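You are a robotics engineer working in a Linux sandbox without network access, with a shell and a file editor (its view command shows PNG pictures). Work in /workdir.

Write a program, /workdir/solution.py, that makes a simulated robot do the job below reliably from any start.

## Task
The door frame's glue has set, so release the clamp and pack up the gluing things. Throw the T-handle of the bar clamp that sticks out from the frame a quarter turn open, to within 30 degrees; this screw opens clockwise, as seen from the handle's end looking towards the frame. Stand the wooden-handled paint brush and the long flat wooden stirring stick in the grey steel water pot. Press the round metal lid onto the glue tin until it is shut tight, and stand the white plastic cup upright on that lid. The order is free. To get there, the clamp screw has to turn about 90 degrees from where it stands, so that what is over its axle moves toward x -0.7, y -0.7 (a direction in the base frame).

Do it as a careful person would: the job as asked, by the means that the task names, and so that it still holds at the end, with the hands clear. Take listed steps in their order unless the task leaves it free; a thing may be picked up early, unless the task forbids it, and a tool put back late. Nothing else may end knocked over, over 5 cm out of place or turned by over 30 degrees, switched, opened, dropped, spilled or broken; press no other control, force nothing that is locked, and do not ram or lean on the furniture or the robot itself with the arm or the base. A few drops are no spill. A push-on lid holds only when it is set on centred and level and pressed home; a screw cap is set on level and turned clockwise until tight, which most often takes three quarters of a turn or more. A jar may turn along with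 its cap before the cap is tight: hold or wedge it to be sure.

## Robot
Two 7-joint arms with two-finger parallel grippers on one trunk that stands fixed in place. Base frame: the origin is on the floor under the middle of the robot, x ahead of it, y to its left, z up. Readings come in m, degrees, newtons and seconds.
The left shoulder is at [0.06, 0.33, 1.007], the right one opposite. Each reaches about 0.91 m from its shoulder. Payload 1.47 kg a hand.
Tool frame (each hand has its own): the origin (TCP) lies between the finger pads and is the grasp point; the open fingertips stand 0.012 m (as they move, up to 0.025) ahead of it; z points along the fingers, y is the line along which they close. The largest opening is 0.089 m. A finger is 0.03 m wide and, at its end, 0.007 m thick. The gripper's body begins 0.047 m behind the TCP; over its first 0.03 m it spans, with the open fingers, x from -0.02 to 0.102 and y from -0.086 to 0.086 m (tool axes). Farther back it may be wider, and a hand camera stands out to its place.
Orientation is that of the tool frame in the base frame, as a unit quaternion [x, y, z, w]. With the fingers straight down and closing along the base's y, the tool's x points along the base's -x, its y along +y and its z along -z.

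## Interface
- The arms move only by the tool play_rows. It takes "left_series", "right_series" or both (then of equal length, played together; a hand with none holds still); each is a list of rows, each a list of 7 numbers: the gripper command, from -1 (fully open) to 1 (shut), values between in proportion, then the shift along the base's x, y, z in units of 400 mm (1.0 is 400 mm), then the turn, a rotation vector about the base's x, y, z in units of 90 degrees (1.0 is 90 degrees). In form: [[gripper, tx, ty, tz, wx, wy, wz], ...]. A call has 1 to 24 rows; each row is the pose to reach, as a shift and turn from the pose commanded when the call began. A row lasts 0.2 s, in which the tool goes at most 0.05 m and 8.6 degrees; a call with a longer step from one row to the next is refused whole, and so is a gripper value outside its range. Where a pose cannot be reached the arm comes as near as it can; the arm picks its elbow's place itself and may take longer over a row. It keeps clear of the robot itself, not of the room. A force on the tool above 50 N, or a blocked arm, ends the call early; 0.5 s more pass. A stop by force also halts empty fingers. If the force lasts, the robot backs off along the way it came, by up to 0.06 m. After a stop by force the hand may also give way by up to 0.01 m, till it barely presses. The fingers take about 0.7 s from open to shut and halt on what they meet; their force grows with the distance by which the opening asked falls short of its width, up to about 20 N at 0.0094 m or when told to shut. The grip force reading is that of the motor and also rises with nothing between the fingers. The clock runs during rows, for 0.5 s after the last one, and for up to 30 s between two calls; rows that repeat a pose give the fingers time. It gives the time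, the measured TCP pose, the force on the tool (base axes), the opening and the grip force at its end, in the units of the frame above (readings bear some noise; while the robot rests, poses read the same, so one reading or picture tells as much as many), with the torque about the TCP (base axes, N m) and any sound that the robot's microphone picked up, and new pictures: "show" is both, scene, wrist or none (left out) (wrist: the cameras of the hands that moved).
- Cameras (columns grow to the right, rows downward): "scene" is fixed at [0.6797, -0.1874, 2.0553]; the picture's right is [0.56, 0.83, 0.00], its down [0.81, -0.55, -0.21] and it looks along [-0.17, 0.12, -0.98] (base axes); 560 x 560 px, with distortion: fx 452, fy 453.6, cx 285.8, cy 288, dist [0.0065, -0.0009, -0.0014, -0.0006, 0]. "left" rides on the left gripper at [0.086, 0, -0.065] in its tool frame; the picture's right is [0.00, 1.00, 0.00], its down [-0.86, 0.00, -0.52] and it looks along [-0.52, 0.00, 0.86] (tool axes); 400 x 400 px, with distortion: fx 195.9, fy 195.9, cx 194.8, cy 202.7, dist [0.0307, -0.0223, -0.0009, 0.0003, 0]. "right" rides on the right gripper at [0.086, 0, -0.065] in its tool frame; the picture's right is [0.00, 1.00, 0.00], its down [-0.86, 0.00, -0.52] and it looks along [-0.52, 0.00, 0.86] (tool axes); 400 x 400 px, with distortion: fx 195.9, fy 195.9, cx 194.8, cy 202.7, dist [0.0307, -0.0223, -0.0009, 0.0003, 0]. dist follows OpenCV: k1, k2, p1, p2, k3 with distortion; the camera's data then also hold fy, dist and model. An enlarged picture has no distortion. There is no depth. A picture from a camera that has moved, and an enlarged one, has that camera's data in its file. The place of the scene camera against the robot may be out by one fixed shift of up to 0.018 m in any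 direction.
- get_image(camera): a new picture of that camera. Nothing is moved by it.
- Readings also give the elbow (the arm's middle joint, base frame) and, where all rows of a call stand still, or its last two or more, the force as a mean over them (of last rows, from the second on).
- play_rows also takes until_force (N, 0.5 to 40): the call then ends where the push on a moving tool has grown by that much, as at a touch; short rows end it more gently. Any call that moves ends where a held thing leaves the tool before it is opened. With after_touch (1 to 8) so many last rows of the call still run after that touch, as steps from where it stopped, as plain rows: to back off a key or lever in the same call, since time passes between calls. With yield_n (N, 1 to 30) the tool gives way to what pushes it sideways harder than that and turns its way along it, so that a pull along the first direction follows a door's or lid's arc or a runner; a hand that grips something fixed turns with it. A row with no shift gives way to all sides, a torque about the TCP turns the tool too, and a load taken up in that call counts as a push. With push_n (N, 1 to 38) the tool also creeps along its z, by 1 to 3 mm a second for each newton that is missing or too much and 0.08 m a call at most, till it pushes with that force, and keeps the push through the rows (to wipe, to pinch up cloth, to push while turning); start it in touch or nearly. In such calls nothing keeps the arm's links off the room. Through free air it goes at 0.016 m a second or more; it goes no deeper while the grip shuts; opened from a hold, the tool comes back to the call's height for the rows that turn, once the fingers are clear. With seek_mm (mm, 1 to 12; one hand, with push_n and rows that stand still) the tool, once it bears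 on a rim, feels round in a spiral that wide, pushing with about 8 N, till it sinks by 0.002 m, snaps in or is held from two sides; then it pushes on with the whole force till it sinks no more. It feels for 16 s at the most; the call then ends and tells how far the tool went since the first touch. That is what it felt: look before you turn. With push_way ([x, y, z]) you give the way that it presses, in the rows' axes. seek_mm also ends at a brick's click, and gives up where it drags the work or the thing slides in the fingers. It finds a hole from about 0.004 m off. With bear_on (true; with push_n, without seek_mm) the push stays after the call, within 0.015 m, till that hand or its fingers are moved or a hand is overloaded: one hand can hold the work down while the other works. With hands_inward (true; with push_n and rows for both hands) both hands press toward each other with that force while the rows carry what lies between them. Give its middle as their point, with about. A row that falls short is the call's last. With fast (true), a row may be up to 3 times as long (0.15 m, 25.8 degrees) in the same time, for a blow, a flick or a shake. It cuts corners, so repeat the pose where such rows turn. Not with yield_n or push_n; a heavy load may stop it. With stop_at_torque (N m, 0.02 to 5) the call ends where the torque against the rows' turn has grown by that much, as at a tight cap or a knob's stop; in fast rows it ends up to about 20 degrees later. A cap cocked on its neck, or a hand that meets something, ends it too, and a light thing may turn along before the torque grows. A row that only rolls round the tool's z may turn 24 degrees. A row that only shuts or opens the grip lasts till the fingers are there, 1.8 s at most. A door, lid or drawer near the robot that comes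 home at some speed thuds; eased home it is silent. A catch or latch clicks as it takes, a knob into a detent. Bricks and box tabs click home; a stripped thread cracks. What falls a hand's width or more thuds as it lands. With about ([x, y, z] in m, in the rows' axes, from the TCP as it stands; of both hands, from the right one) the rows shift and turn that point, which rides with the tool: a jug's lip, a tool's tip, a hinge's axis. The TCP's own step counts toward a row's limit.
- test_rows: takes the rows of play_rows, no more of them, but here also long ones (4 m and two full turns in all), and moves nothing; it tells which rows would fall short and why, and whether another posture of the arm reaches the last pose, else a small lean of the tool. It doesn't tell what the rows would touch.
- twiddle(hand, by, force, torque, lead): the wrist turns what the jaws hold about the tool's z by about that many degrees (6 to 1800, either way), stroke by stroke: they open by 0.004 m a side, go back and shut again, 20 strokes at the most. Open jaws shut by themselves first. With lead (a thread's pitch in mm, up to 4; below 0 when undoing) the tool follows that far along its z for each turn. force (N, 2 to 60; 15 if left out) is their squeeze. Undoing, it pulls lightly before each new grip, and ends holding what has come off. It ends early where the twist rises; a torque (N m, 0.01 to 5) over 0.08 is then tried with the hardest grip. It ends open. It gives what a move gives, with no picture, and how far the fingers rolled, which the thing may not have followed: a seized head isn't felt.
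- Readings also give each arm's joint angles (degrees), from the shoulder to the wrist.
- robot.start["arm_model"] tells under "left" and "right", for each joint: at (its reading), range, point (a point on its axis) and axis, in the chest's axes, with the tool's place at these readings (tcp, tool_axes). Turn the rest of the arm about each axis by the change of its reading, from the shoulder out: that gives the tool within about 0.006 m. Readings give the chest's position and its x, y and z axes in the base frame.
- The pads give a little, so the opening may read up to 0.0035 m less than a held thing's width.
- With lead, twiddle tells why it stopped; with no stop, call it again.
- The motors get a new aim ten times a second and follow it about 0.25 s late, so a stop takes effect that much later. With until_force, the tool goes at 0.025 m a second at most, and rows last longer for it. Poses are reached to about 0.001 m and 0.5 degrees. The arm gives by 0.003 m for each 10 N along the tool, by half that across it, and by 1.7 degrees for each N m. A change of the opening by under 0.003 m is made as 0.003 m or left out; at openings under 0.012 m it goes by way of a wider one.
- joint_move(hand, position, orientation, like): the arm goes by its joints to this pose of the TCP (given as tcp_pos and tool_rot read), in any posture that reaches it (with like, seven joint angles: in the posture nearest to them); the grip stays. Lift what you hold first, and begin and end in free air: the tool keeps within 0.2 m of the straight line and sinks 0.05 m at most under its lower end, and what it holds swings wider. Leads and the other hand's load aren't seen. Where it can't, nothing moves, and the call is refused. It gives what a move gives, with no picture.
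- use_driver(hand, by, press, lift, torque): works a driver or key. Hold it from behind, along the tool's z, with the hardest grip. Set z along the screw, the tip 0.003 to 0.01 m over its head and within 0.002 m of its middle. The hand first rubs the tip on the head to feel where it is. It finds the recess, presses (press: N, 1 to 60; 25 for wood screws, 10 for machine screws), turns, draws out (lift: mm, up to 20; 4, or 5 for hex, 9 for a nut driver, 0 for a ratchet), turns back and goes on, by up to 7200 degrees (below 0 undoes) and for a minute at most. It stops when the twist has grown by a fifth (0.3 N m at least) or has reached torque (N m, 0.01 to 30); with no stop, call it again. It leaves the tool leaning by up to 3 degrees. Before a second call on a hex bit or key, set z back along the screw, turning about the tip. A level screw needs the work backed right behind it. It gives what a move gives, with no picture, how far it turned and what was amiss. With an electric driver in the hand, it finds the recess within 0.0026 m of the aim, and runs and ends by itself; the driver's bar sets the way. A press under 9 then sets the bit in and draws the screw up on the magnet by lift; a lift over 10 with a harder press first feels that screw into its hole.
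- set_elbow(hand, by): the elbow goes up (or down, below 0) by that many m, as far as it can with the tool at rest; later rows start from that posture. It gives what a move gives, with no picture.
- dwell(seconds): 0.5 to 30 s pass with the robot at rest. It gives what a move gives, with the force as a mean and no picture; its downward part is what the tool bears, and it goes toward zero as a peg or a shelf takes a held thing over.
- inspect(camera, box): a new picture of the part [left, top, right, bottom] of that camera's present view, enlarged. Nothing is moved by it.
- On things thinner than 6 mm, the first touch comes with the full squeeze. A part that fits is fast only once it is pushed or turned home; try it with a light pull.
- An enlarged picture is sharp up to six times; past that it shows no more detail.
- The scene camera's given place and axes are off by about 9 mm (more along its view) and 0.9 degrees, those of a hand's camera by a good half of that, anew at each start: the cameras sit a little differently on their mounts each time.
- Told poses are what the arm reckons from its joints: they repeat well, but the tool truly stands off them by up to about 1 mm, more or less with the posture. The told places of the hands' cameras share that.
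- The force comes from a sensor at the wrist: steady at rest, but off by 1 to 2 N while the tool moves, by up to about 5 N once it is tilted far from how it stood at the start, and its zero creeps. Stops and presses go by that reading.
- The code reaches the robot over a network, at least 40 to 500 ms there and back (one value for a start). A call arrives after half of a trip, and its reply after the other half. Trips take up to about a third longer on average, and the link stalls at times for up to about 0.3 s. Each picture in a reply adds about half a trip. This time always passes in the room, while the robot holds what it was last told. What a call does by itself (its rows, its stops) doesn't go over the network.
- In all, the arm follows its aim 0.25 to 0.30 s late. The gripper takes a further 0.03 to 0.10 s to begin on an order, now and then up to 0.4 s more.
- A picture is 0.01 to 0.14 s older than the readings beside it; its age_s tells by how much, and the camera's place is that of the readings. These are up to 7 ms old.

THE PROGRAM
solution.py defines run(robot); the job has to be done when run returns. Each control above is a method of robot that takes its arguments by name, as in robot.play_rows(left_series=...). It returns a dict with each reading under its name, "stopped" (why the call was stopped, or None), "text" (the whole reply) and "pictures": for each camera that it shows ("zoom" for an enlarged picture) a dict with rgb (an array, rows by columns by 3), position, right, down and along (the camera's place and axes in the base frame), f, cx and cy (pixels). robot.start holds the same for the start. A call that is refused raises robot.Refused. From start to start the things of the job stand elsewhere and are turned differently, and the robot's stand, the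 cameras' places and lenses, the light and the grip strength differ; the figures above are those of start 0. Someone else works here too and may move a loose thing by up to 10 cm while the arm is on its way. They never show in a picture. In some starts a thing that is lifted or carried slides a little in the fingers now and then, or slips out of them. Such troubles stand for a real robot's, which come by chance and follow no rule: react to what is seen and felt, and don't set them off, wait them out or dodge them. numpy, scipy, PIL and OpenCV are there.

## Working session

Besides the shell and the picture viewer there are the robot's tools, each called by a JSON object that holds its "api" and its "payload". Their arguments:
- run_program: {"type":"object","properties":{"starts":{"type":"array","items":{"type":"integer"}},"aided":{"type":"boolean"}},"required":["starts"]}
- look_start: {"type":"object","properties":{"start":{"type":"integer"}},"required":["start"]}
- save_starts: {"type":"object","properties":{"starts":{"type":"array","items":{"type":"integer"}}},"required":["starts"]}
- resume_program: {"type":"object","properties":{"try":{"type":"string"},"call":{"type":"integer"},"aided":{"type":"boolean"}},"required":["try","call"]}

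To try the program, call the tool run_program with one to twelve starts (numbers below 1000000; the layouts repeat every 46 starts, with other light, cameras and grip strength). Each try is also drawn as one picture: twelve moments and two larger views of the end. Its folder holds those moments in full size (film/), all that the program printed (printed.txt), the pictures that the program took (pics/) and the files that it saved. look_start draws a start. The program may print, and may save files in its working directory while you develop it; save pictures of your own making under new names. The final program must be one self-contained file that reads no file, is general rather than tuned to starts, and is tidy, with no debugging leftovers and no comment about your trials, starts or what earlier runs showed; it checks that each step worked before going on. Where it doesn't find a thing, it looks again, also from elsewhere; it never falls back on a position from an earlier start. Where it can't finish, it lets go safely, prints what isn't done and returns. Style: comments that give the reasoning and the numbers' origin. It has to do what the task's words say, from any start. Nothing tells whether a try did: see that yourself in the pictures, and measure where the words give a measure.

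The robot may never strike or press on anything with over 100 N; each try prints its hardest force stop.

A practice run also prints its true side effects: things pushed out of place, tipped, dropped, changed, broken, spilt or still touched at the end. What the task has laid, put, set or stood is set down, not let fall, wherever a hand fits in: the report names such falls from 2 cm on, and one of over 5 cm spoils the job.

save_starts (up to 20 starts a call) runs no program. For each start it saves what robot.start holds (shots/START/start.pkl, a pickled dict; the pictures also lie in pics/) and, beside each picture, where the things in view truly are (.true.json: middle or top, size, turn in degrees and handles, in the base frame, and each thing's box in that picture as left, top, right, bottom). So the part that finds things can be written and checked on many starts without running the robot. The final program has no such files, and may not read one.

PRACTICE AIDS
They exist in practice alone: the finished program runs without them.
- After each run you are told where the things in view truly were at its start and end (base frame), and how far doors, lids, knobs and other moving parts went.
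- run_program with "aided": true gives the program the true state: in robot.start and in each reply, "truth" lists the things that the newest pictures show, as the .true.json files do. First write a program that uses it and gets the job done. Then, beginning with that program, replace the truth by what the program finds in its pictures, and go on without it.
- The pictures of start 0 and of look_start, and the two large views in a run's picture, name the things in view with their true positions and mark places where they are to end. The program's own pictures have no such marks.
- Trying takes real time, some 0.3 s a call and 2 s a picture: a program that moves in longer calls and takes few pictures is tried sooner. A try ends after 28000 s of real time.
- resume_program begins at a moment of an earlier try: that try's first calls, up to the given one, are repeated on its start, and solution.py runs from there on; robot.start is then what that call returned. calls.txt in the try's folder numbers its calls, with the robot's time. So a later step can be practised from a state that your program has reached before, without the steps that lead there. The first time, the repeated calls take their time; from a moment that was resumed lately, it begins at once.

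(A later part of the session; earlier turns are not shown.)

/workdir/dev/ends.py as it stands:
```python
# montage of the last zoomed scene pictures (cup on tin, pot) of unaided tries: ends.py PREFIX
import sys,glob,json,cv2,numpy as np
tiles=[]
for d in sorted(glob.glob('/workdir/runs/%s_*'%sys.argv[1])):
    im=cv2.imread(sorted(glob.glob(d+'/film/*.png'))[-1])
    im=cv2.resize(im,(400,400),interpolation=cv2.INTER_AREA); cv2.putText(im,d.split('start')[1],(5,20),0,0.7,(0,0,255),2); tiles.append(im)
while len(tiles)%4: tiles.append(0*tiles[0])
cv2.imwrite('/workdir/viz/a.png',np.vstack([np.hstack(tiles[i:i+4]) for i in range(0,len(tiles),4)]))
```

{"api": "run_program", "payload": {"starts": [1141,1142,1143,1144,1145,1146,1147,1148,1149,1150,1151,1152]}}

```text
start 1141: the program ran to its end; ended at 413 s after 273 calls; force stops 0; side effects: none; picture: runs/067_start1141/film.png
truly, at the start (base frame, m): clamp screw middle [0.495, 0.322, 0.824], turned to -0.0 degrees (shut -5400.0, open 1980.0); paint brush middle [0.676, -0.405, 0.808], turned -124.0 degrees; brush water pot middle [0.497, -0.468, 0.847], turned 116.0 degrees; glue tin middle [0.442, -0.303, 0.869], turned -158.0 degrees; stirring stick middle [0.786, -0.438, 0.804], turned -145.0 degrees; glue cup middle [0.843, -0.226, 0.838], turned -18.0 degrees; tin lid middle [0.665, -0.085, 0.847], turned 45.0 degrees; tape measure middle [0.354, -0.396, 0.833], turned 85.0 degrees; clamp jaw middle [0.678, 0.137, 0.784], slid to -0.0 (shut -0.06, open 0.022)
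truly, at the end (base frame, m): clamp screw middle [0.496, 0.321, 0.824], turned to 89.6 degrees (shut -5400.0, open 1980.0); paint brush middle [0.488, -0.487, 0.908], turned 64.0 degrees; brush water pot middle [0.497, -0.468, 0.847], turned 115.0 degrees; glue tin middle [0.442, -0.303, 0.869], turned -158.0 degrees; stirring stick middle [0.523, -0.499, 0.943], turned -71.0 degrees; glue cup middle [0.441, -0.302, 0.98], turned -17.0 degrees; tin lid middle [0.442, -0.303, 0.938], turned 41.0 degrees
truly, parts that move: clamp screw turns from -5400 (shut) to 1980 (open) degrees: -0 at the start, -0 to 89.6 on the way, 89.6 at the end; clamp jaw slides from -60 (shut) to 22 (open) mm: -0 at the start, -0 to 1 on the way, 1 at the end

start 1142: the program ran to its end; ended at 392 s after 312 calls; force stops 0; side effects: none; picture: runs/067_start1142/film.png
truly, at the start (base frame, m): clamp screw middle [0.495, 0.322, 0.824], turned to -0.0 degrees (shut -5400.0, open 1980.0); paint brush middle [0.614, -0.448, 0.808], turned -145.0 degrees; brush water pot middle [0.489, -0.402, 0.847], turned -156.0 degrees; glue tin middle [0.554, -0.184, 0.869], turned 40.0 degrees; stirring stick middle [0.848, -0.498, 0.804], turned 34.0 degrees; glue cup middle [0.696, -0.234, 0.838], turned 173.0 degrees; tin lid middle [0.665, -0.085, 0.847], turned 45.0 degrees; tape measure middle [0.354, -0.396, 0.833], turned 85.0 degrees
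truly, at the end (base frame, m): clamp screw middle [0.496, 0.321, 0.824], turned to 90.3 degrees (shut -5400.0, open 1980.0); paint brush middle [0.485, -0.381, 0.908], turned -79.0 degrees; brush water pot middle [0.489, -0.402, 0.847], turned -156.0 degrees; glue tin middle [0.554, -0.184, 0.869], turned 40.0 degrees; stirring stick middle [0.525, -0.38, 0.94], turned -131.0 degrees; glue cup middle [0.556, -0.184, 0.98], turned 173.0 degrees; tin lid middle [0.554, -0.184, 0.938], turned 49.0 degrees
truly, parts that move: clamp screw turns from -5400 (shut) to 1980 (open) degrees: -0 at the start, -0 to 90.3 on the way, 90.3 at the end; clamp jaw slides from -60 (shut) to 22 (open) mm: -0 at the start, -0 to 1 on the way, 1 at the end
stick: right arm: stopped in row 5 (right hand): the held thing left the tool; the commanded pose is now the measured one

start 1143: the program ran to its end; ended at 413 s after 301 calls; force stops 0; side effects: none; picture: runs/067_start1143/film.png
truly, at the start (base frame, m): clamp screw middle [0.46, 0.286, 0.824], turned to -0.0 degrees (shut -5400.0, open 1980.0); paint brush middle [0.539, -0.482, 0.808], turned 108.0 degrees; brush water pot middle [0.381, -0.311, 0.847], turned -82.0 degrees; glue tin middle [0.473, -0.223, 0.869], turned 130.0 degrees; stirring stick middle [0.693, -0.431, 0.804], turned 147.0 degrees; glue cup middle [0.811, -0.319, 0.838], turned -17.0 degrees; tin lid middle [0.629, -0.12, 0.847], turned 45.0 degrees; tape measure middle [0.318, -0.431, 0.833], turned 85.0 degrees
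truly, at the end (base frame, m): clamp screw middle [0.46, 0.286, 0.824], turned to 90.0 degrees (shut -5400.0, open 1980.0); paint brush middle [0.369, -0.292, 0.908], turned -57.0 degrees; brush water pot middle [0.381, -0.31, 0.847], turned -83.0 degrees; glue tin middle [0.473, -0.223, 0.869], turned 130.0 degrees; stirring stick middle [0.341, -0.317, 0.943], turned 170.0 degrees; glue cup middle [0.474, -0.221, 0.98], turned -17.0 degrees; tin lid middle [0.473, -0.223, 0.938], turned 41.0 degrees; cotton rag middle [0.204, -0.627, 0.801], its own corners [[0.231, -0.792, 0.801], [0.364, -0.595, 0.801], [0.182, -0.469, 0.801], [0.049, -0.666, 0.801]], 100% lying open
truly, parts that move: clamp screw turns from -5400 (shut) to 1980 (open) degrees: -0 at the start, -0 to 90 on the way, 90 at the end; clamp jaw slides from -60 (shut) to 22 (open) mm: -0 at the start, -0 to 1 on the way, 1 at the end

start 1144: the program ran to its end; ended at 361 s after 300 calls; force stops 0; side effects: none; picture: runs/067_start1144/film.png
truly, at the start (base frame, m): clamp screw middle [0.495, 0.322, 0.824], turned to -0.0 degrees (shut -5400.0, open 1980.0); paint brush middle [0.655, -0.456, 0.808], turned 169.0 degrees; brush water pot middle [0.411, -0.275, 0.847], turned -134.0 degrees; glue tin middle [0.523, -0.198, 0.869], turned 51.0 degrees; stirring stick middle [0.751, -0.321, 0.804], turned -47.0 degrees; glue cup middle [0.784, -0.183, 0.838], turned -24.0 degrees; tin lid middle [0.665, -0.085, 0.847], turned 45.0 degrees; tape measure middle [0.354, -0.396, 0.833], turned 85.0 degrees
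truly, at the end (base frame, m): clamp screw middle [0.496, 0.321, 0.824], turned to 86.9 degrees (shut -5400.0, open 1980.0); paint brush middle [0.399, -0.256, 0.908], turned -57.0 degrees; brush water pot middle [0.411, -0.275, 0.847], turned -134.0 degrees; glue tin middle [0.523, -0.198, 0.869], turned 51.0 degrees; stirring stick middle [0.397, -0.258, 0.948], turned -54.0 degrees; glue cup middle [0.524, -0.198, 0.98], turned -24.0 degrees; tin lid middle [0.523, -0.198, 0.938], turned 44.0 degrees
truly, parts that move: clamp screw turns from -5400 (shut) to 1980 (open) degrees: -0 at the start, -0 to 86.9 on the way, 86.9 at the end; clamp jaw slides from -60 (shut) to 22 (open) mm: -0 at the start, -0 to 1 on the way, 1 at the end
brush: right arm: stopped in row 7 (right hand): the held thing left the tool; the commanded pose is now the measured one

start 1145: the program ran to its end; ended at 370 s after 277 calls; force stops 0; side effects: none; picture: runs/067_start1145/film.png
truly, at the start (base frame, m): clamp screw middle [0.495, 0.322, 0.824], turned to -0.0 degrees (shut -5400.0, open 1980.0); paint brush middle [0.682, -0.464, 0.808], turned 69.0 degrees; brush water pot middle [0.467, -0.324, 0.847], turned -90.0 degrees; glue tin middle [0.572, -0.18, 0.869], turned -51.0 degrees; stirring stick middle [0.81, -0.343, 0.804], turned 135.0 degrees; glue cup middle [0.806, -0.195, 0.838], turned -48.0 degrees; tin lid middle [0.665, -0.085, 0.847], turned 45.0 degrees; tape measure middle [0.354, -0.396, 0.833], turned 85.0 degrees
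truly, at the end (base frame, m): clamp screw middle [0.496, 0.321, 0.824], turned to 90.5 degrees (shut -5400.0, open 1980.0); paint brush middle [0.465, -0.305, 0.91], turned -85.0 degrees; brush water pot middle [0.467, -0.324, 0.847], turned -90.0 degrees; glue tin middle [0.572, -0.181, 0.869], turned -51.0 degrees; stirring stick middle [0.426, -0.319, 0.943], turned 156.0 degrees; glue cup middle [0.571, -0.179, 0.98], turned -51.0 degrees; tin lid middle [0.572, -0.181, 0.938], turned 47.0 degrees
truly, parts that move: clamp screw turns from -5400 (shut) to 1980 (open) degrees: -0 at the start, -0 to 90.5 on the way, 90.5 at the end; clamp jaw slides from -60 (shut) to 22 (open) mm: -0 at the start, -0 to 1 on the way, 1 at the end

start 1146: the program ran to its end; ended at 327 s after 281 calls; force stops 0; side effects: none; picture: runs/067_start1146/film.png
truly, at the start (base frame, m): clamp screw middle [0.53, 0.286, 0.824], turned to -0.0 degrees (shut -5400.0, open 1980.0); paint brush middle [0.675, -0.404, 0.808], turned 129.0 degrees; brush water pot middle [0.597, -0.511, 0.847], turned 56.0 degrees; glue tin middle [0.517, -0.286, 0.869], turned -56.0 degrees; stirring stick middle [0.73, -0.318, 0.804], turned 135.0 degrees; glue cup middle [0.877, -0.274, 0.838], turned 71.0 degrees; tin lid middle [0.7, -0.12, 0.847], turned 45.0 degrees; tape measure middle [0.389, -0.431, 0.833], turned 85.0 degrees
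truly, at the end (base frame, m): clamp screw middle [0.531, 0.286, 0.824], turned to 88.3 degrees (shut -5400.0, open 1980.0); paint brush middle [0.609, -0.495, 0.91], turned -125.0 degrees; brush water pot middle [0.597, -0.511, 0.847], turned 56.0 degrees; glue tin middle [0.517, -0.287, 0.869], turned -56.0 degrees; stirring stick middle [0.57, -0.479, 0.942], turned 118.0 degrees; glue cup middle [0.517, -0.287, 0.98], turned 71.0 degrees; tin lid middle [0.517, -0.287, 0.938], turned 46.0 degrees
truly, parts that move: clamp screw turns from -5400 (shut) to 1980 (open) degrees: -0 at the start, -0 to 88.3 on the way, 88.3 at the end; clamp jaw slides from -60 (shut) to 22 (open) mm: -0 at the start, -0 to 1 on the way, 1 at the end

start 1147: the program ran to its end; ended at 317 s after 276 calls; force stops 0; side effects: none; picture: runs/067_start1147/film.png
truly, at the start (base frame, m): clamp screw middle [0.495, 0.322, 0.824], turned to -0.0 degrees (shut -5400.0, open 1980.0); paint brush middle [0.572, -0.465, 0.808], turned -51.0 degrees; brush water pot middle [0.486, -0.288, 0.847], turned -34.0 degrees; glue tin middle [0.566, -0.173, 0.869], turned -40.0 degrees; stirring stick middle [0.773, -0.367, 0.804], turned 161.0 degrees; glue cup middle [0.824, -0.226, 0.838], turned 32.0 degrees; tin lid middle [0.665, -0.085, 0.847], turned 45.0 degrees; tape measure middle [0.354, -0.396, 0.833], turned 85.0 degrees; red pencil middle [0.463, -0.58, 0.803], turned 115.0 degrees
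truly, at the end (base frame, m): clamp screw middle [0.496, 0.321, 0.824], turned to 89.8 degrees (shut -5400.0, open 1980.0); paint brush middle [0.488, -0.272, 0.914], turned -99.0 degrees; brush water pot middle [0.486, -0.288, 0.847], turned -34.0 degrees; glue tin middle [0.566, -0.173, 0.869], turned -40.0 degrees; stirring stick middle [0.442, -0.281, 0.941], turned 166.0 degrees; glue cup middle [0.566, -0.173, 0.98], turned 31.0 degrees; tin lid middle [0.566, -0.173, 0.938], turned 45.0 degrees
truly, parts that move: clamp screw turns from -5400 (shut) to 1980 (open) degrees: -0 at the start, -0 to 89.8 on the way, 89.8 at the end; clamp jaw slides from -60 (shut) to 22 (open) mm: -0 at the start, -0 to 1 on the way, 1 at the end

start 1148: the program ran to its end; ended at 321 s after 279 calls; force stops 0; side effects: none; picture: runs/067_start1148/film.png
truly, at the start (base frame, m): clamp screw middle [0.495, 0.322, 0.824], turned to -0.0 degrees (shut -5400.0, open 1980.0); paint brush middle [0.614, -0.383, 0.808], turned -158.0 degrees; brush water pot middle [0.431, -0.318, 0.847], turned 45.0 degrees; glue tin middle [0.476, -0.204, 0.869], turned 132.0 degrees; stirring stick middle [0.789, -0.48, 0.804], turned 43.0 degrees; glue cup middle [0.798, -0.184, 0.838], turned 33.0 degrees; tin lid middle [0.665, -0.085, 0.847], turned 45.0 degrees; tape measure middle [0.354, -0.396, 0.833], turned 85.0 degrees
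truly, at the end (base frame, m): clamp screw middle [0.496, 0.321, 0.824], turned to 89.0 degrees (shut -5400.0, open 1980.0); paint brush middle [0.422, -0.302, 0.908], turned -58.0 degrees; brush water pot middle [0.433, -0.32, 0.847], turned 45.0 degrees; glue tin middle [0.476, -0.205, 0.869], turned 132.0 degrees; stirring stick middle [0.459, -0.287, 0.94], turned -110.0 degrees; glue cup middle [0.478, -0.204, 0.98], turned 33.0 degrees; tin lid middle [0.476, -0.205, 0.938], turned 44.0 degrees
truly, parts that move: clamp screw turns from -5400 (shut) to 1980 (open) degrees: -0 at the start, -0 to 89 on the way, 89 at the end; clamp jaw slides from -60 (shut) to 22 (open) mm: -0 at the start, -0 to 1 on the way, 1 at the end

start 1149: the program ran to its end; ended at 341 s after 273 calls; force stops 0; side effects: none; picture: runs/067_start1149/film.png
truly, at the start (base frame, m): clamp screw middle [0.495, 0.322, 0.824], turned to -0.0 degrees (shut -5400.0, open 1980.0); paint brush middle [0.716, -0.281, 0.808], turned -145.0 degrees; brush water pot middle [0.522, -0.426, 0.847], turned 56.0 degrees; glue tin middle [0.447, -0.214, 0.869], turned -52.0 degrees; stirring stick middle [0.732, -0.517, 0.804], turned 39.0 degrees; glue cup middle [0.867, -0.297, 0.838], turned -44.0 degrees; tin lid middle [0.665, -0.085, 0.847], turned 45.0 degrees; tape measure middle [0.354, -0.396, 0.833], turned 85.0 degrees
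truly, at the end (base frame, m): clamp screw middle [0.496, 0.321, 0.824], turned to 91.7 degrees (shut -5400.0, open 1980.0); paint brush middle [0.526, -0.406, 0.908], turned -99.0 degrees; brush water pot middle [0.522, -0.426, 0.847], turned 55.0 degrees; glue tin middle [0.447, -0.213, 0.869], turned -52.0 degrees; stirring stick middle [0.525, -0.406, 0.948], turned -98.0 degrees; glue cup middle [0.448, -0.212, 0.98], turned -43.0 degrees; tin lid middle [0.447, -0.213, 0.938], turned 48.0 degrees
truly, parts that move: clamp screw turns from -5400 (shut) to 1980 (open) degrees: -0 at the start, -0 to 91.7 on the way, 91.7 at the end; clamp jaw slides from -60 (shut) to 22 (open) mm: -0 at the start, -0 to 1 on the way, 1 at the end

start 1150: the program ran to its end; ended at 444 s after 307 calls; force stops 0; side effects: none; picture: runs/067_start1150/film.png
truly, at the start (base frame, m): clamp screw middle [0.495, 0.322, 0.824], turned to -0.0 degrees (shut -5400.0, open 1980.0); paint brush middle [0.546, -0.461, 0.808], turned -53.0 degrees; brush water pot middle [0.38, -0.27, 0.847], turned -37.0 degrees; glue tin middle [0.551, -0.158, 0.869], turned 52.0 degrees; stirring stick middle [0.785, -0.437, 0.804], turned 176.0 degrees; glue cup middle [0.773, -0.154, 0.838], turned 52.0 degrees; tin lid middle [0.665, -0.085, 0.847], turned 45.0 degrees; tape measure middle [0.354, -0.396, 0.833], turned 85.0 degrees
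truly, at the end (base frame, m): clamp screw middle [0.496, 0.321, 0.824], turned to 90.1 degrees (shut -5400.0, open 1980.0); paint brush middle [0.382, -0.291, 0.908], turned 95.0 degrees; brush water pot middle [0.38, -0.27, 0.847], turned -37.0 degrees; glue tin middle [0.551, -0.158, 0.869], turned 52.0 degrees; stirring stick middle [0.418, -0.284, 0.944], turned -41.0 degrees; glue cup middle [0.551, -0.157, 0.98], turned 47.0 degrees; tin lid middle [0.551, -0.158, 0.938], turned 42.0 degrees
truly, parts that move: clamp screw turns from -5400 (shut) to 1980 (open) degrees: -0 at the start, -0 to 90.1 on the way, 90.1 at the end; clamp jaw slides from -60 (shut) to 22 (open) mm: -0 at the start, -0 to 1 on the way, 1 at the end
stick: right arm: stopped in row 6 (right hand): the held thing left the tool; the commanded pose is now the measured one

start 1151: the program ran to its end; ended at 376 s after 278 calls; force stops 0; side effects: none; picture: runs/067_start1151/film.png
truly, at the start (base frame, m): clamp screw middle [0.53, 0.286, 0.824], turned to -0.0 degrees (shut -5400.0, open 1980.0); paint brush middle [0.751, -0.521, 0.808], turned -58.0 degrees; brush water pot middle [0.492, -0.481, 0.847], turned 39.0 degrees; glue tin middle [0.573, -0.248, 0.869], turned 45.0 degrees; stirring stick middle [0.811, -0.353, 0.804], turned 135.0 degrees; glue cup middle [0.807, -0.195, 0.838], turned 103.0 degrees; tin lid middle [0.7, -0.12, 0.847], turned 45.0 degrees; tape measure middle [0.389, -0.431, 0.833], turned 85.0 degrees
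truly, at the end (base frame, m): clamp screw middle [0.531, 0.286, 0.824], turned to 88.7 degrees (shut -5400.0, open 1980.0); paint brush middle [0.496, -0.462, 0.909], turned -101.0 degrees; brush water pot middle [0.492, -0.481, 0.847], turned 39.0 degrees; glue tin middle [0.573, -0.248, 0.869], turned 45.0 degrees; stirring stick middle [0.458, -0.46, 0.944], turned 128.0 degrees; glue cup middle [0.573, -0.247, 0.98], turned 103.0 degrees; tin lid middle [0.573, -0.248, 0.938], turned 44.0 degrees
truly, parts that move: clamp screw turns from -5400 (shut) to 1980 (open) degrees: -0 at the start, -0 to 88.7 on the way, 88.7 at the end; clamp jaw slides from -60 (shut) to 22 (open) mm: -0 at the start, -0 to 1 on the way, 1 at the end

start 1152: the program ran to its end; ended at 355 s after 302 calls; force stops 0; side effects: none; picture: runs/067_start1152/film.png
truly, at the start (base frame, m): clamp screw middle [0.627, -0.172, 0.824], turned to -0.0 degrees (shut -5400.0, open 1980.0); paint brush middle [0.171, -0.775, 0.808], turned -26.0 degrees; brush water pot middle [0.12, -0.543, 0.847], turned -24.0 degrees; glue tin middle [0.284, -0.523, 0.869], turned -36.0 degrees; stirring stick middle [0.37, -0.8, 0.804], turned 90.0 degrees; glue cup middle [0.499, -0.873, 0.838], turned 10.0 degrees; tin lid middle [0.46, -0.58, 0.847], turned 0.0 degrees
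truly, at the end (base frame, m): clamp screw middle [0.627, -0.173, 0.824], turned to 89.1 degrees (shut -5400.0, open 1980.0); paint brush middle [0.115, -0.523, 0.908], turned -77.0 degrees; brush water pot middle [0.119, -0.544, 0.847], turned -26.0 degrees; glue tin middle [0.284, -0.523, 0.869], turned -36.0 degrees; stirring stick middle [0.08, -0.536, 0.943], turned 148.0 degrees; glue cup middle [0.284, -0.522, 0.98], turned 15.0 degrees; tin lid middle [0.284, -0.523, 0.938], turned -22.0 degrees; tape measure middle [0.02, -0.58, 0.833], turned 40.0 degrees; cotton rag middle [-0.198, -0.638, 0.801], its own corners [[-0.297, -0.773, 0.801], [-0.063, -0.729, 0.801], [-0.103, -0.511, 0.801], [-0.336, -0.555, 0.801]], 100% lying open; red pencil middle [-0.033, -0.787, 0.803], turned 70.0 degrees
truly, parts that move: clamp screw turns from -5400 (shut) to 1980 (open) degrees: -0 at the start, -0 to 89.1 on the way, 89.1 at the end; clamp jaw slides from -60 (shut) to 22 (open) mm: -0 at the start, -0 to 1 on the way, 1 at the end
stick: right arm: stopped in row 5 (right hand): the held thing left the tool; the commanded pose is now the measured one
```

```bash
cd /workdir; python3 dev/ends.py 067
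```

```text
(no output)
```

View /workdir/viz/a.png

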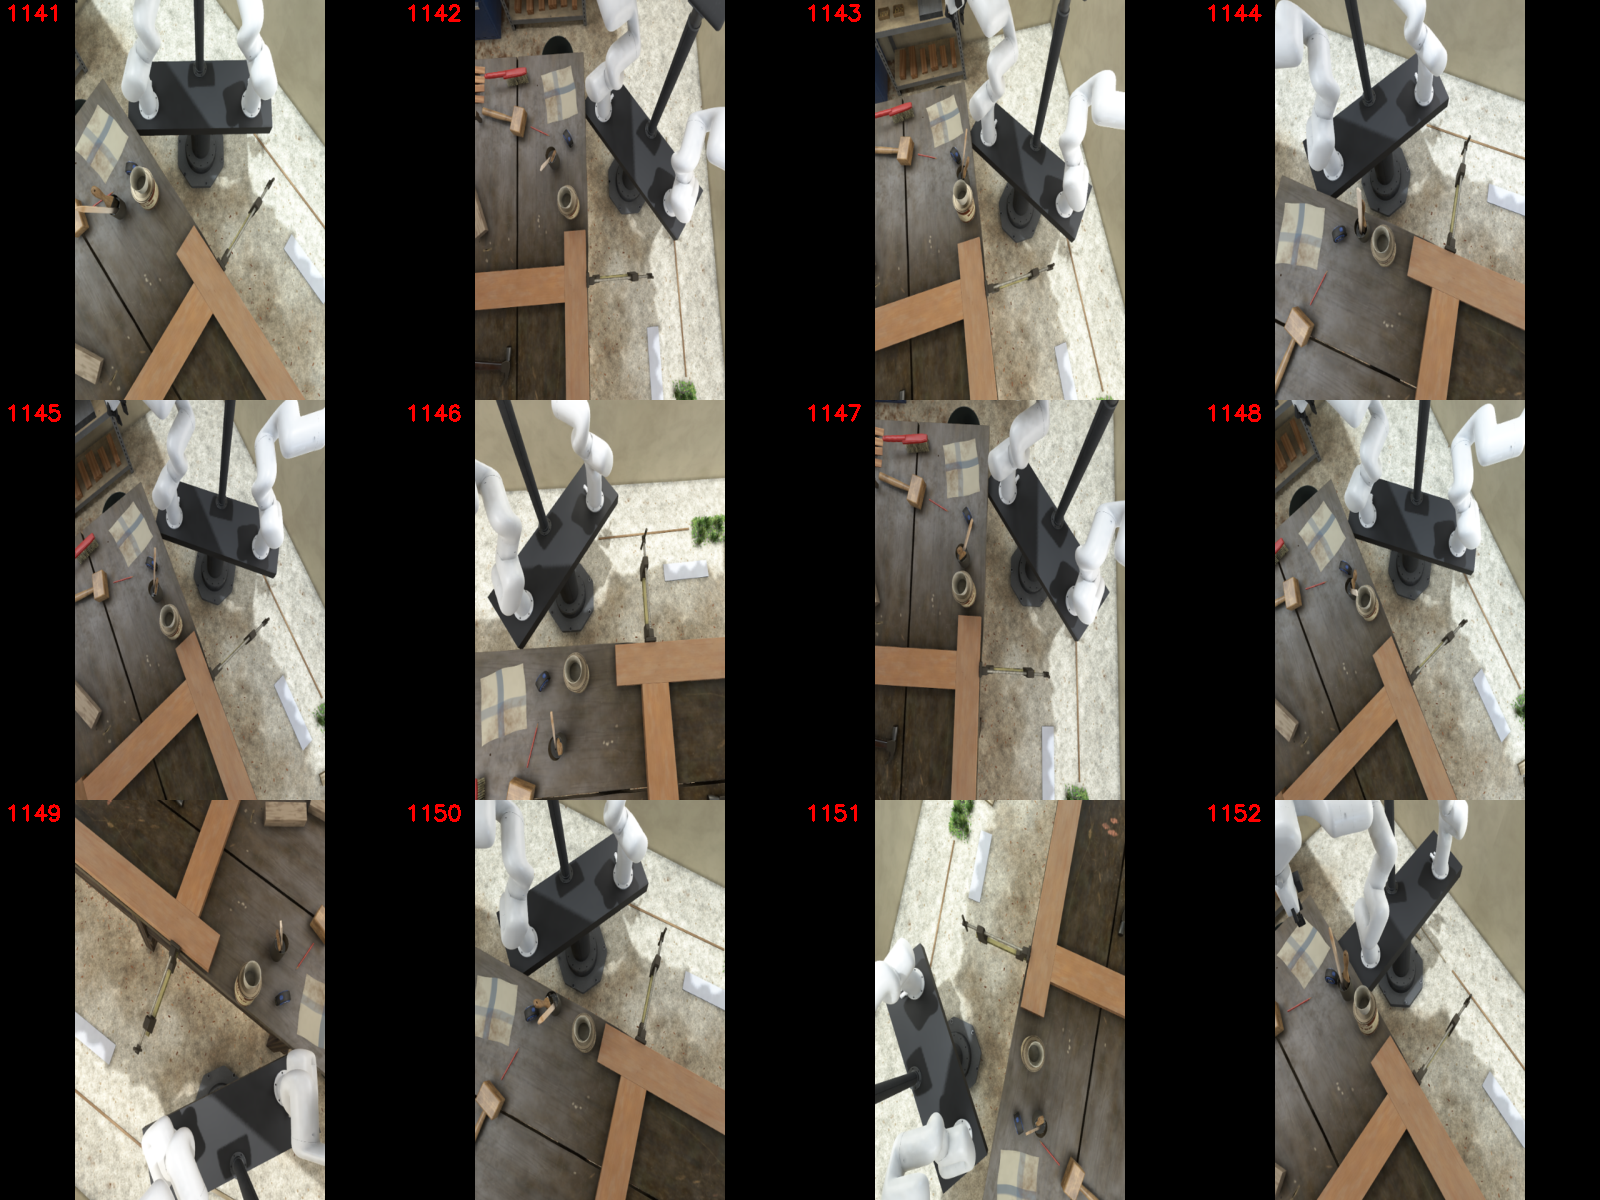

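{"api": "run_program", "payload": {"starts": [1153,1154,1155,1156,1157,1158,1159,1160,1161,1162,1163,1164]}}

```text
start 1153: the program ran to its end; ended at 337 s after 280 calls; force stops 0; side effects: none; picture: runs/068_start1153/film.png
truly, at the start (base frame, m): clamp screw middle [0.627, -0.172, 0.824], turned to -0.0 degrees (shut -5400.0, open 1980.0); paint brush middle [0.201, -0.83, 0.808], turned -4.0 degrees; brush water pot middle [0.107, -0.605, 0.847], turned -179.0 degrees; glue tin middle [0.296, -0.54, 0.869], turned 32.0 degrees; stirring stick middle [0.37, -0.8, 0.804], turned 90.0 degrees; glue cup middle [0.494, -0.724, 0.838], turned -114.0 degrees; tin lid middle [0.46, -0.58, 0.847], turned 0.0 degrees
truly, at the end (base frame, m): clamp screw middle [0.627, -0.173, 0.824], turned to 90.0 degrees (shut -5400.0, open 1980.0); paint brush middle [0.087, -0.596, 0.908], turned -25.0 degrees; brush water pot middle [0.106, -0.605, 0.847], turned -179.0 degrees; glue tin middle [0.297, -0.54, 0.869], turned 32.0 degrees; stirring stick middle [0.11, -0.563, 0.94], turned -77.0 degrees; glue cup middle [0.296, -0.541, 0.98], turned -115.0 degrees; tin lid middle [0.297, -0.54, 0.938], turned -19.0 degrees; tape measure middle [0.02, -0.58, 0.833], turned 40.0 degrees; cotton rag middle [-0.198, -0.638, 0.801], its own corners [[-0.297, -0.773, 0.801], [-0.063, -0.729, 0.801], [-0.103, -0.511, 0.801], [-0.336, -0.555, 0.801]], 100% lying open; red pencil middle [-0.033, -0.787, 0.803], turned 70.0 degrees
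truly, parts that move: clamp screw turns from -5400 (shut) to 1980 (open) degrees: -0 at the start, -0 to 90 on the way, 90 at the end; clamp jaw slides from -60 (shut) to 22 (open) mm: -0 at the start, -0 to 1 on the way, 1 at the end

start 1154: the program ran to its end; ended at 353 s after 302 calls; force stops 0; side effects: none; picture: runs/068_start1154/film.png
truly, at the start (base frame, m): clamp screw middle [0.495, 0.322, 0.824], turned to -0.0 degrees (shut -5400.0, open 1980.0); paint brush middle [0.6, -0.434, 0.808], turned 151.0 degrees; brush water pot middle [0.395, -0.264, 0.847], turned -46.0 degrees; glue tin middle [0.597, -0.221, 0.869], turned 58.0 degrees; stirring stick middle [0.849, -0.404, 0.804], turned 96.0 degrees; glue cup middle [0.802, -0.193, 0.838], turned 131.0 degrees; tin lid middle [0.665, -0.085, 0.847], turned 45.0 degrees; tape measure middle [0.354, -0.396, 0.833], turned 85.0 degrees
truly, at the end (base frame, m): clamp screw middle [0.496, 0.321, 0.824], turned to 91.1 degrees (shut -5400.0, open 1980.0); paint brush middle [0.392, -0.285, 0.908], turned 82.0 degrees; brush water pot middle [0.395, -0.264, 0.847], turned -46.0 degrees; glue tin middle [0.598, -0.221, 0.869], turned 58.0 degrees; stirring stick middle [0.43, -0.285, 0.943], turned -51.0 degrees; glue cup middle [0.597, -0.221, 0.98], turned 131.0 degrees; tin lid middle [0.598, -0.221, 0.938], turned 44.0 degrees
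truly, parts that move: clamp screw turns from -5400 (shut) to 1980 (open) degrees: -0 at the start, -0 to 91.1 on the way, 91.1 at the end; clamp jaw slides from -60 (shut) to 22 (open) mm: -0 at the start, -0 to 1 on the way, 1 at the end

start 1155: the program ran to its end; ended at 376 s after 304 calls; force stops 0; side effects: none; picture: runs/068_start1155/film.png
truly, at the start (base frame, m): clamp screw middle [0.495, 0.251, 0.824], turned to -0.0 degrees (shut -5400.0, open 1980.0); paint brush middle [0.573, -0.431, 0.808], turned 135.0 degrees; brush water pot middle [0.649, -0.379, 0.847], turned -21.0 degrees; glue tin middle [0.534, -0.219, 0.869], turned 128.0 degrees; stirring stick middle [0.781, -0.605, 0.804], turned 77.0 degrees; glue cup middle [0.911, -0.359, 0.838], turned -114.0 degrees; tin lid middle [0.665, -0.156, 0.847], turned 45.0 degrees; tape measure middle [0.354, -0.467, 0.833], turned 85.0 degrees
truly, at the end (base frame, m): clamp screw middle [0.496, 0.25, 0.824], turned to 88.4 degrees (shut -5400.0, open 1980.0); paint brush middle [0.662, -0.36, 0.908], turned -122.0 degrees; brush water pot middle [0.65, -0.378, 0.847], turned -20.0 degrees; glue tin middle [0.534, -0.218, 0.869], turned 128.0 degrees; stirring stick middle [0.627, -0.345, 0.943], turned 104.0 degrees; glue cup middle [0.535, -0.219, 0.98], turned -115.0 degrees; tin lid middle [0.534, -0.218, 0.938], turned 45.0 degrees
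truly, parts that move: clamp screw turns from -5400 (shut) to 1980 (open) degrees: -0 at the start, -0 to 88.4 on the way, 88.4 at the end; clamp jaw slides from -60 (shut) to 22 (open) mm: -0 at the start, -0 to 1 on the way, 1 at the end

start 1156: the program ran to its end; ended at 377 s after 290 calls; force stops 0; side effects: none; picture: runs/068_start1156/film.png
truly, at the start (base frame, m): clamp screw middle [0.495, 0.322, 0.824], turned to -0.0 degrees (shut -5400.0, open 1980.0); paint brush middle [0.652, -0.297, 0.808], turned -115.0 degrees; brush water pot middle [0.466, -0.373, 0.847], turned 121.0 degrees; glue tin middle [0.537, -0.212, 0.869], turned 45.0 degrees; stirring stick middle [0.861, -0.395, 0.804], turned -69.0 degrees; glue cup middle [0.781, -0.168, 0.838], turned 123.0 degrees; tin lid middle [0.665, -0.085, 0.847], turned 45.0 degrees; tape measure middle [0.354, -0.396, 0.833], turned 85.0 degrees
truly, at the end (base frame, m): clamp screw middle [0.496, 0.321, 0.824], turned to 91.2 degrees (shut -5400.0, open 1980.0); paint brush middle [0.464, -0.351, 0.908], turned -84.0 degrees; brush water pot middle [0.466, -0.372, 0.847], turned 121.0 degrees; glue tin middle [0.537, -0.212, 0.869], turned 45.0 degrees; stirring stick middle [0.467, -0.351, 0.948], turned -86.0 degrees; glue cup middle [0.538, -0.211, 0.98], turned 123.0 degrees; tin lid middle [0.537, -0.212, 0.938], turned 43.0 degrees
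truly, parts that move: clamp screw turns from -5400 (shut) to 1980 (open) degrees: -0 at the start, -0 to 91.2 on the way, 91.2 at the end; clamp jaw slides from -60 (shut) to 22 (open) mm: -0 at the start, -0 to 1 on the way, 1 at the end

start 1157: the program ran to its end; ended at 407 s after 303 calls; force stops 0; side effects: none; picture: runs/068_start1157/film.png
truly, at the start (base frame, m): clamp screw middle [0.495, 0.322, 0.824], turned to -0.0 degrees (shut -5400.0, open 1980.0); paint brush middle [0.638, -0.466, 0.808], turned 126.0 degrees; brush water pot middle [0.501, -0.49, 0.847], turned -42.0 degrees; glue tin middle [0.502, -0.266, 0.869], turned -49.0 degrees; stirring stick middle [0.922, -0.458, 0.804], turned 56.0 degrees; glue cup middle [0.897, -0.286, 0.838], turned -82.0 degrees; tin lid middle [0.665, -0.085, 0.847], turned 45.0 degrees; tape measure middle [0.354, -0.396, 0.833], turned 85.0 degrees
truly, at the end (base frame, m): clamp screw middle [0.496, 0.321, 0.824], turned to 90.9 degrees (shut -5400.0, open 1980.0); paint brush middle [0.509, -0.51, 0.908], turned 112.0 degrees; brush water pot middle [0.502, -0.491, 0.847], turned -43.0 degrees; glue tin middle [0.502, -0.266, 0.869], turned -49.0 degrees; stirring stick middle [0.516, -0.508, 0.947], turned 120.0 degrees; glue cup middle [0.503, -0.265, 0.98], turned -81.0 degrees; tin lid middle [0.502, -0.266, 0.938], turned 40.0 degrees
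truly, parts that move: clamp screw turns from -5400 (shut) to 1980 (open) degrees: -0 at the start, -0 to 90.9 on the way, 90.9 at the end; clamp jaw slides from -60 (shut) to 22 (open) mm: -0 at the start, -0 to 1 on the way, 1 at the end

start 1158: the program ran to its end; ended at 457 s after 323 calls; force stops 0; side effects: none; picture: runs/068_start1158/film.png
truly, at the start (base frame, m): clamp screw middle [0.495, 0.322, 0.824], turned to -0.0 degrees (shut -5400.0, open 1980.0); paint brush middle [0.573, -0.334, 0.808], turned -137.0 degrees; brush water pot middle [0.413, -0.279, 0.847], turned 172.0 degrees; glue tin middle [0.537, -0.212, 0.869], turned 45.0 degrees; stirring stick middle [0.778, -0.437, 0.804], turned 157.0 degrees; glue cup middle [0.781, -0.263, 0.838], turned 53.0 degrees; tin lid middle [0.665, -0.085, 0.847], turned 45.0 degrees; tape measure middle [0.354, -0.396, 0.833], turned 85.0 degrees; red pencil middle [0.463, -0.58, 0.803], turned 115.0 degrees
truly, at the end (base frame, m): clamp screw middle [0.496, 0.321, 0.824], turned to 86.6 degrees (shut -5400.0, open 1980.0); paint brush middle [0.402, -0.26, 0.908], turned -60.0 degrees; brush water pot middle [0.413, -0.279, 0.847], turned 172.0 degrees; glue tin middle [0.537, -0.212, 0.869], turned 45.0 degrees; stirring stick middle [0.373, -0.283, 0.943], turned 166.0 degrees; glue cup middle [0.538, -0.214, 0.98], turned 53.0 degrees; tin lid middle [0.537, -0.212, 0.938], turned 48.0 degrees
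truly, parts that move: clamp screw turns from -5400 (shut) to 1980 (open) degrees: -0 at the start, -0 to 86.6 on the way, 86.6 at the end; clamp jaw slides from -60 (shut) to 22 (open) mm: -0 at the start, -0 to 1 on the way, 1 at the end

start 1159: the program ran to its end; ended at 552 s after 387 calls; force stops 0; side effects: none; picture: runs/068_start1159/film.png
truly, at the start (base frame, m): clamp screw middle [0.53, 0.286, 0.824], turned to -0.0 degrees (shut -5400.0, open 1980.0); paint brush middle [0.655, -0.534, 0.808], turned 45.0 degrees; brush water pot middle [0.663, -0.358, 0.847], turned 12.0 degrees; glue tin middle [0.573, -0.248, 0.869], turned 45.0 degrees; stirring stick middle [0.733, -0.551, 0.804], turned -140.0 degrees; glue cup middle [0.848, -0.25, 0.838], turned 55.0 degrees; tin lid middle [0.7, -0.12, 0.847], turned 45.0 degrees; tape measure middle [0.389, -0.431, 0.833], turned 85.0 degrees
truly, at the end (base frame, m): clamp screw middle [0.531, 0.286, 0.824], turned to 88.3 degrees (shut -5400.0, open 1980.0); paint brush middle [0.673, -0.339, 0.908], turned -118.0 degrees; brush water pot middle [0.663, -0.358, 0.847], turned 12.0 degrees; glue tin middle [0.573, -0.248, 0.869], turned 45.0 degrees; stirring stick middle [0.663, -0.336, 0.948], turned 74.0 degrees; glue cup middle [0.573, -0.247, 0.98], turned 55.0 degrees; tin lid middle [0.573, -0.248, 0.938], turned 44.0 degrees
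truly, parts that move: clamp screw turns from -5400 (shut) to 1980 (open) degrees: -0 at the start, -0 to 88.3 on the way, 88.3 at the end; clamp jaw slides from -60 (shut) to 22 (open) mm: -0 at the start, -0 to 1 on the way, 1 at the end
brush: the stick does not stay in one place
stick: the stick stood on its edge and had to be turned over

start 1160: the program ran to its end; ended at 375 s after 286 calls; force stops 0; side effects: none; picture: runs/068_start1160/film.png
truly, at the start (base frame, m): clamp screw middle [0.577, -0.122, 0.824], turned to -0.0 degrees (shut -5400.0, open 1980.0); paint brush middle [0.098, -0.779, 0.808], turned -167.0 degrees; brush water pot middle [0.162, -0.605, 0.847], turned 149.0 degrees; glue tin middle [0.195, -0.474, 0.869], turned -90.0 degrees; stirring stick middle [0.289, -0.967, 0.804], turned -16.0 degrees; glue cup middle [0.313, -0.809, 0.838], turned 122.0 degrees; tin lid middle [0.41, -0.53, 0.847], turned 0.0 degrees; clamp jaw middle [0.576, -0.383, 0.784], slid to -0.0 (shut -0.06, open 0.022)
truly, at the end (base frame, m): clamp screw middle [0.577, -0.123, 0.824], turned to 89.1 degrees (shut -5400.0, open 1980.0); paint brush middle [0.182, -0.597, 0.908], turned -160.0 degrees; brush water pot middle [0.162, -0.605, 0.847], turned 149.0 degrees; glue tin middle [0.195, -0.474, 0.869], turned -90.0 degrees; stirring stick middle [0.183, -0.601, 0.948], turned -163.0 degrees; glue cup middle [0.197, -0.475, 0.98], turned 122.0 degrees; tin lid middle [0.195, -0.474, 0.938], turned -42.0 degrees; tape measure middle [-0.03, -0.53, 0.833], turned 40.0 degrees; cotton rag middle [-0.248, -0.588, 0.801], its own corners [[-0.347, -0.723, 0.801], [-0.113, -0.679, 0.801], [-0.153, -0.461, 0.801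], [-0.386, -0.505, 0.801]], 100% lying open; red pencil middle [-0.083, -0.737, 0.803], turned 70.0 degrees
truly, parts that move: clamp screw turns from -5400 (shut) to 1980 (open) degrees: -0 at the start, -0 to 89.1 on the way, 89.1 at the end; clamp jaw slides from -60 (shut) to 22 (open) mm: -0 at the start, -0 to 1 on the way, 1 at the end

start 1161: the program ran to its end; ended at 326 s after 273 calls; force stops 0; side effects: none; picture: runs/068_start1161/film.png
truly, at the start (base frame, m): clamp screw middle [0.495, 0.251, 0.824], turned to -0.0 degrees (shut -5400.0, open 1980.0); paint brush middle [0.634, -0.493, 0.808], turned 96.0 degrees; brush water pot middle [0.423, -0.395, 0.847], turned 71.0 degrees; glue tin middle [0.529, -0.323, 0.869], turned -142.0 degrees; stirring stick middle [0.791, -0.422, 0.804], turned -32.0 degrees; glue cup middle [0.884, -0.348, 0.838], turned 57.0 degrees; tin lid middle [0.665, -0.156, 0.847], turned 45.0 degrees; tape measure middle [0.354, -0.467, 0.833], turned 85.0 degrees
truly, at the end (base frame, m): clamp screw middle [0.496, 0.25, 0.824], turned to 88.2 degrees (shut -5400.0, open 1980.0); paint brush middle [0.42, -0.373, 0.908], turned -83.0 degrees; brush water pot middle [0.423, -0.394, 0.847], turned 71.0 degrees; glue tin middle [0.529, -0.322, 0.869], turned -142.0 degrees; stirring stick middle [0.417, -0.373, 0.948], turned -78.0 degrees; glue cup middle [0.529, -0.329, 0.98], turned 51.0 degrees; tin lid middle [0.529, -0.322, 0.938], turned 48.0 degrees
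truly, parts that move: clamp screw turns from -5400 (shut) to 1980 (open) degrees: -0 at the start, -0 to 88.2 on the way, 88.2 at the end; clamp jaw slides from -60 (shut) to 22 (open) mm: -0 at the start, -0 to 1 on the way, 1 at the end

start 1162: the program ran to its end; ended at 456 s after 309 calls; force stops 0; side effects: none; picture: runs/068_start1162/film.png
truly, at the start (base frame, m): clamp screw middle [0.495, 0.322, 0.824], turned to -0.0 degrees (shut -5400.0, open 1980.0); paint brush middle [0.716, -0.381, 0.808], turned 149.0 degrees; brush water pot middle [0.55, -0.468, 0.847], turned 120.0 degrees; glue tin middle [0.467, -0.236, 0.869], turned -138.0 degrees; stirring stick middle [0.757, -0.304, 0.804], turned 135.0 degrees; glue cup middle [0.79, -0.173, 0.838], turned -39.0 degrees; tin lid middle [0.665, -0.085, 0.847], turned 45.0 degrees; tape measure middle [0.354, -0.396, 0.833], turned 85.0 degrees
truly, at the end (base frame, m): clamp screw middle [0.496, 0.321, 0.824], turned to 86.8 degrees (shut -5400.0, open 1980.0); paint brush middle [0.565, -0.453, 0.908], turned -135.0 degrees; brush water pot middle [0.551, -0.468, 0.847], turned 121.0 degrees; glue tin middle [0.468, -0.235, 0.869], turned -138.0 degrees; stirring stick middle [0.536, -0.431, 0.943], turned 91.0 degrees; glue cup middle [0.468, -0.235, 0.98], turned -39.0 degrees; tin lid middle [0.468, -0.235, 0.938], turned 45.0 degrees
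truly, parts that move: clamp screw turns from -5400 (shut) to 1980 (open) degrees: -0 at the start, -0 to 86.8 on the way, 86.8 at the end; clamp jaw slides from -60 (shut) to 22 (open) mm: -0 at the start, -0 to 1 on the way, 1 at the end

start 1163: the program ran to its end; ended at 355 s after 276 calls; force stops 0; side effects: none; picture: runs/068_start1163/film.png
truly, at the start (base frame, m): clamp screw middle [0.627, -0.172, 0.824], turned to -0.0 degrees (shut -5400.0, open 1980.0); paint brush middle [0.045, -0.806, 0.808], turned 92.0 degrees; brush water pot middle [0.149, -0.512, 0.847], turned -107.0 degrees; glue tin middle [0.202, -0.65, 0.869], turned -10.0 degrees; stirring stick middle [0.335, -0.917, 0.804], turned -133.0 degrees; glue cup middle [0.48, -0.721, 0.838], turned -24.0 degrees; tin lid middle [0.46, -0.58, 0.847], turned 0.0 degrees
truly, at the end (base frame, m): clamp screw middle [0.627, -0.173, 0.824], turned to 90.9 degrees (shut -5400.0, open 1980.0); paint brush middle [0.131, -0.52, 0.911], turned 23.0 degrees; brush water pot middle [0.149, -0.512, 0.847], turned -107.0 degrees; glue tin middle [0.202, -0.65, 0.869], turned -10.0 degrees; stirring stick middle [0.131, -0.473, 0.939], turned -50.0 degrees; glue cup middle [0.203, -0.651, 0.98], turned -31.0 degrees; tin lid middle [0.202, -0.65, 0.938], turned -37.0 degrees; tape measure middle [0.02, -0.58, 0.833], turned 40.0 degrees; cotton rag middle [-0.198, -0.638, 0.801], its own corners [[-0.297, -0.773, 0.801], [-0.063, -0.729, 0.801], [-0.103, -0.511, 0.801], [-0.336, -0.555, 0.801]], 100% lying open; red pencil middle [-0.033, -0.787, 0.803], turned 70.0 degrees
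truly, parts that move: clamp screw turns from -5400 (shut) to 1980 (open) degrees: -0 at the start, -0 to 90.9 on the way, 90.9 at the end; clamp jaw slides from -60 (shut) to 22 (open) mm: -0 at the start, -0 to 1 on the way, 1 at the end

start 1164: the program ran to its end; ended at 347 s after 303 calls; force stops 0; side effects: none; picture: runs/068_start1164/film.png
truly, at the start (base frame, m): clamp screw middle [0.53, 0.357, 0.824], turned to -0.0 degrees (shut -5400.0, open 1980.0); paint brush middle [0.636, -0.334, 0.808], turned 57.0 degrees; brush water pot middle [0.484, -0.323, 0.847], turned 41.0 degrees; glue tin middle [0.573, -0.177, 0.869], turned 45.0 degrees; stirring stick middle [0.809, -0.306, 0.804], turned -147.0 degrees; glue cup middle [0.812, -0.148, 0.838], turned -140.0 degrees; tin lid middle [0.7, -0.05, 0.847], turned 45.0 degrees; tape measure middle [0.389, -0.361, 0.833], turned 85.0 degrees
truly, at the end (base frame, m): clamp screw middle [0.531, 0.356, 0.824], turned to 89.2 degrees (shut -5400.0, open 1980.0); paint brush middle [0.485, -0.344, 0.908], turned 92.0 degrees; brush water pot middle [0.484, -0.323, 0.847], turned 41.0 degrees; glue tin middle [0.573, -0.177, 0.869], turned 45.0 degrees; stirring stick middle [0.522, -0.337, 0.943], turned -41.0 degrees; glue cup middle [0.574, -0.176, 0.98], turned -140.0 degrees; tin lid middle [0.573, -0.177, 0.938], turned 42.0 degrees
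truly, parts that move: clamp screw turns from -5400 (shut) to 1980 (open) degrees: -0 at the start, -0 to 89.2 on the way, 89.2 at the end; clamp jaw slides from -60 (shut) to 22 (open) mm: -0 at the start, -0 to 1 on the way, 1 at the end
```

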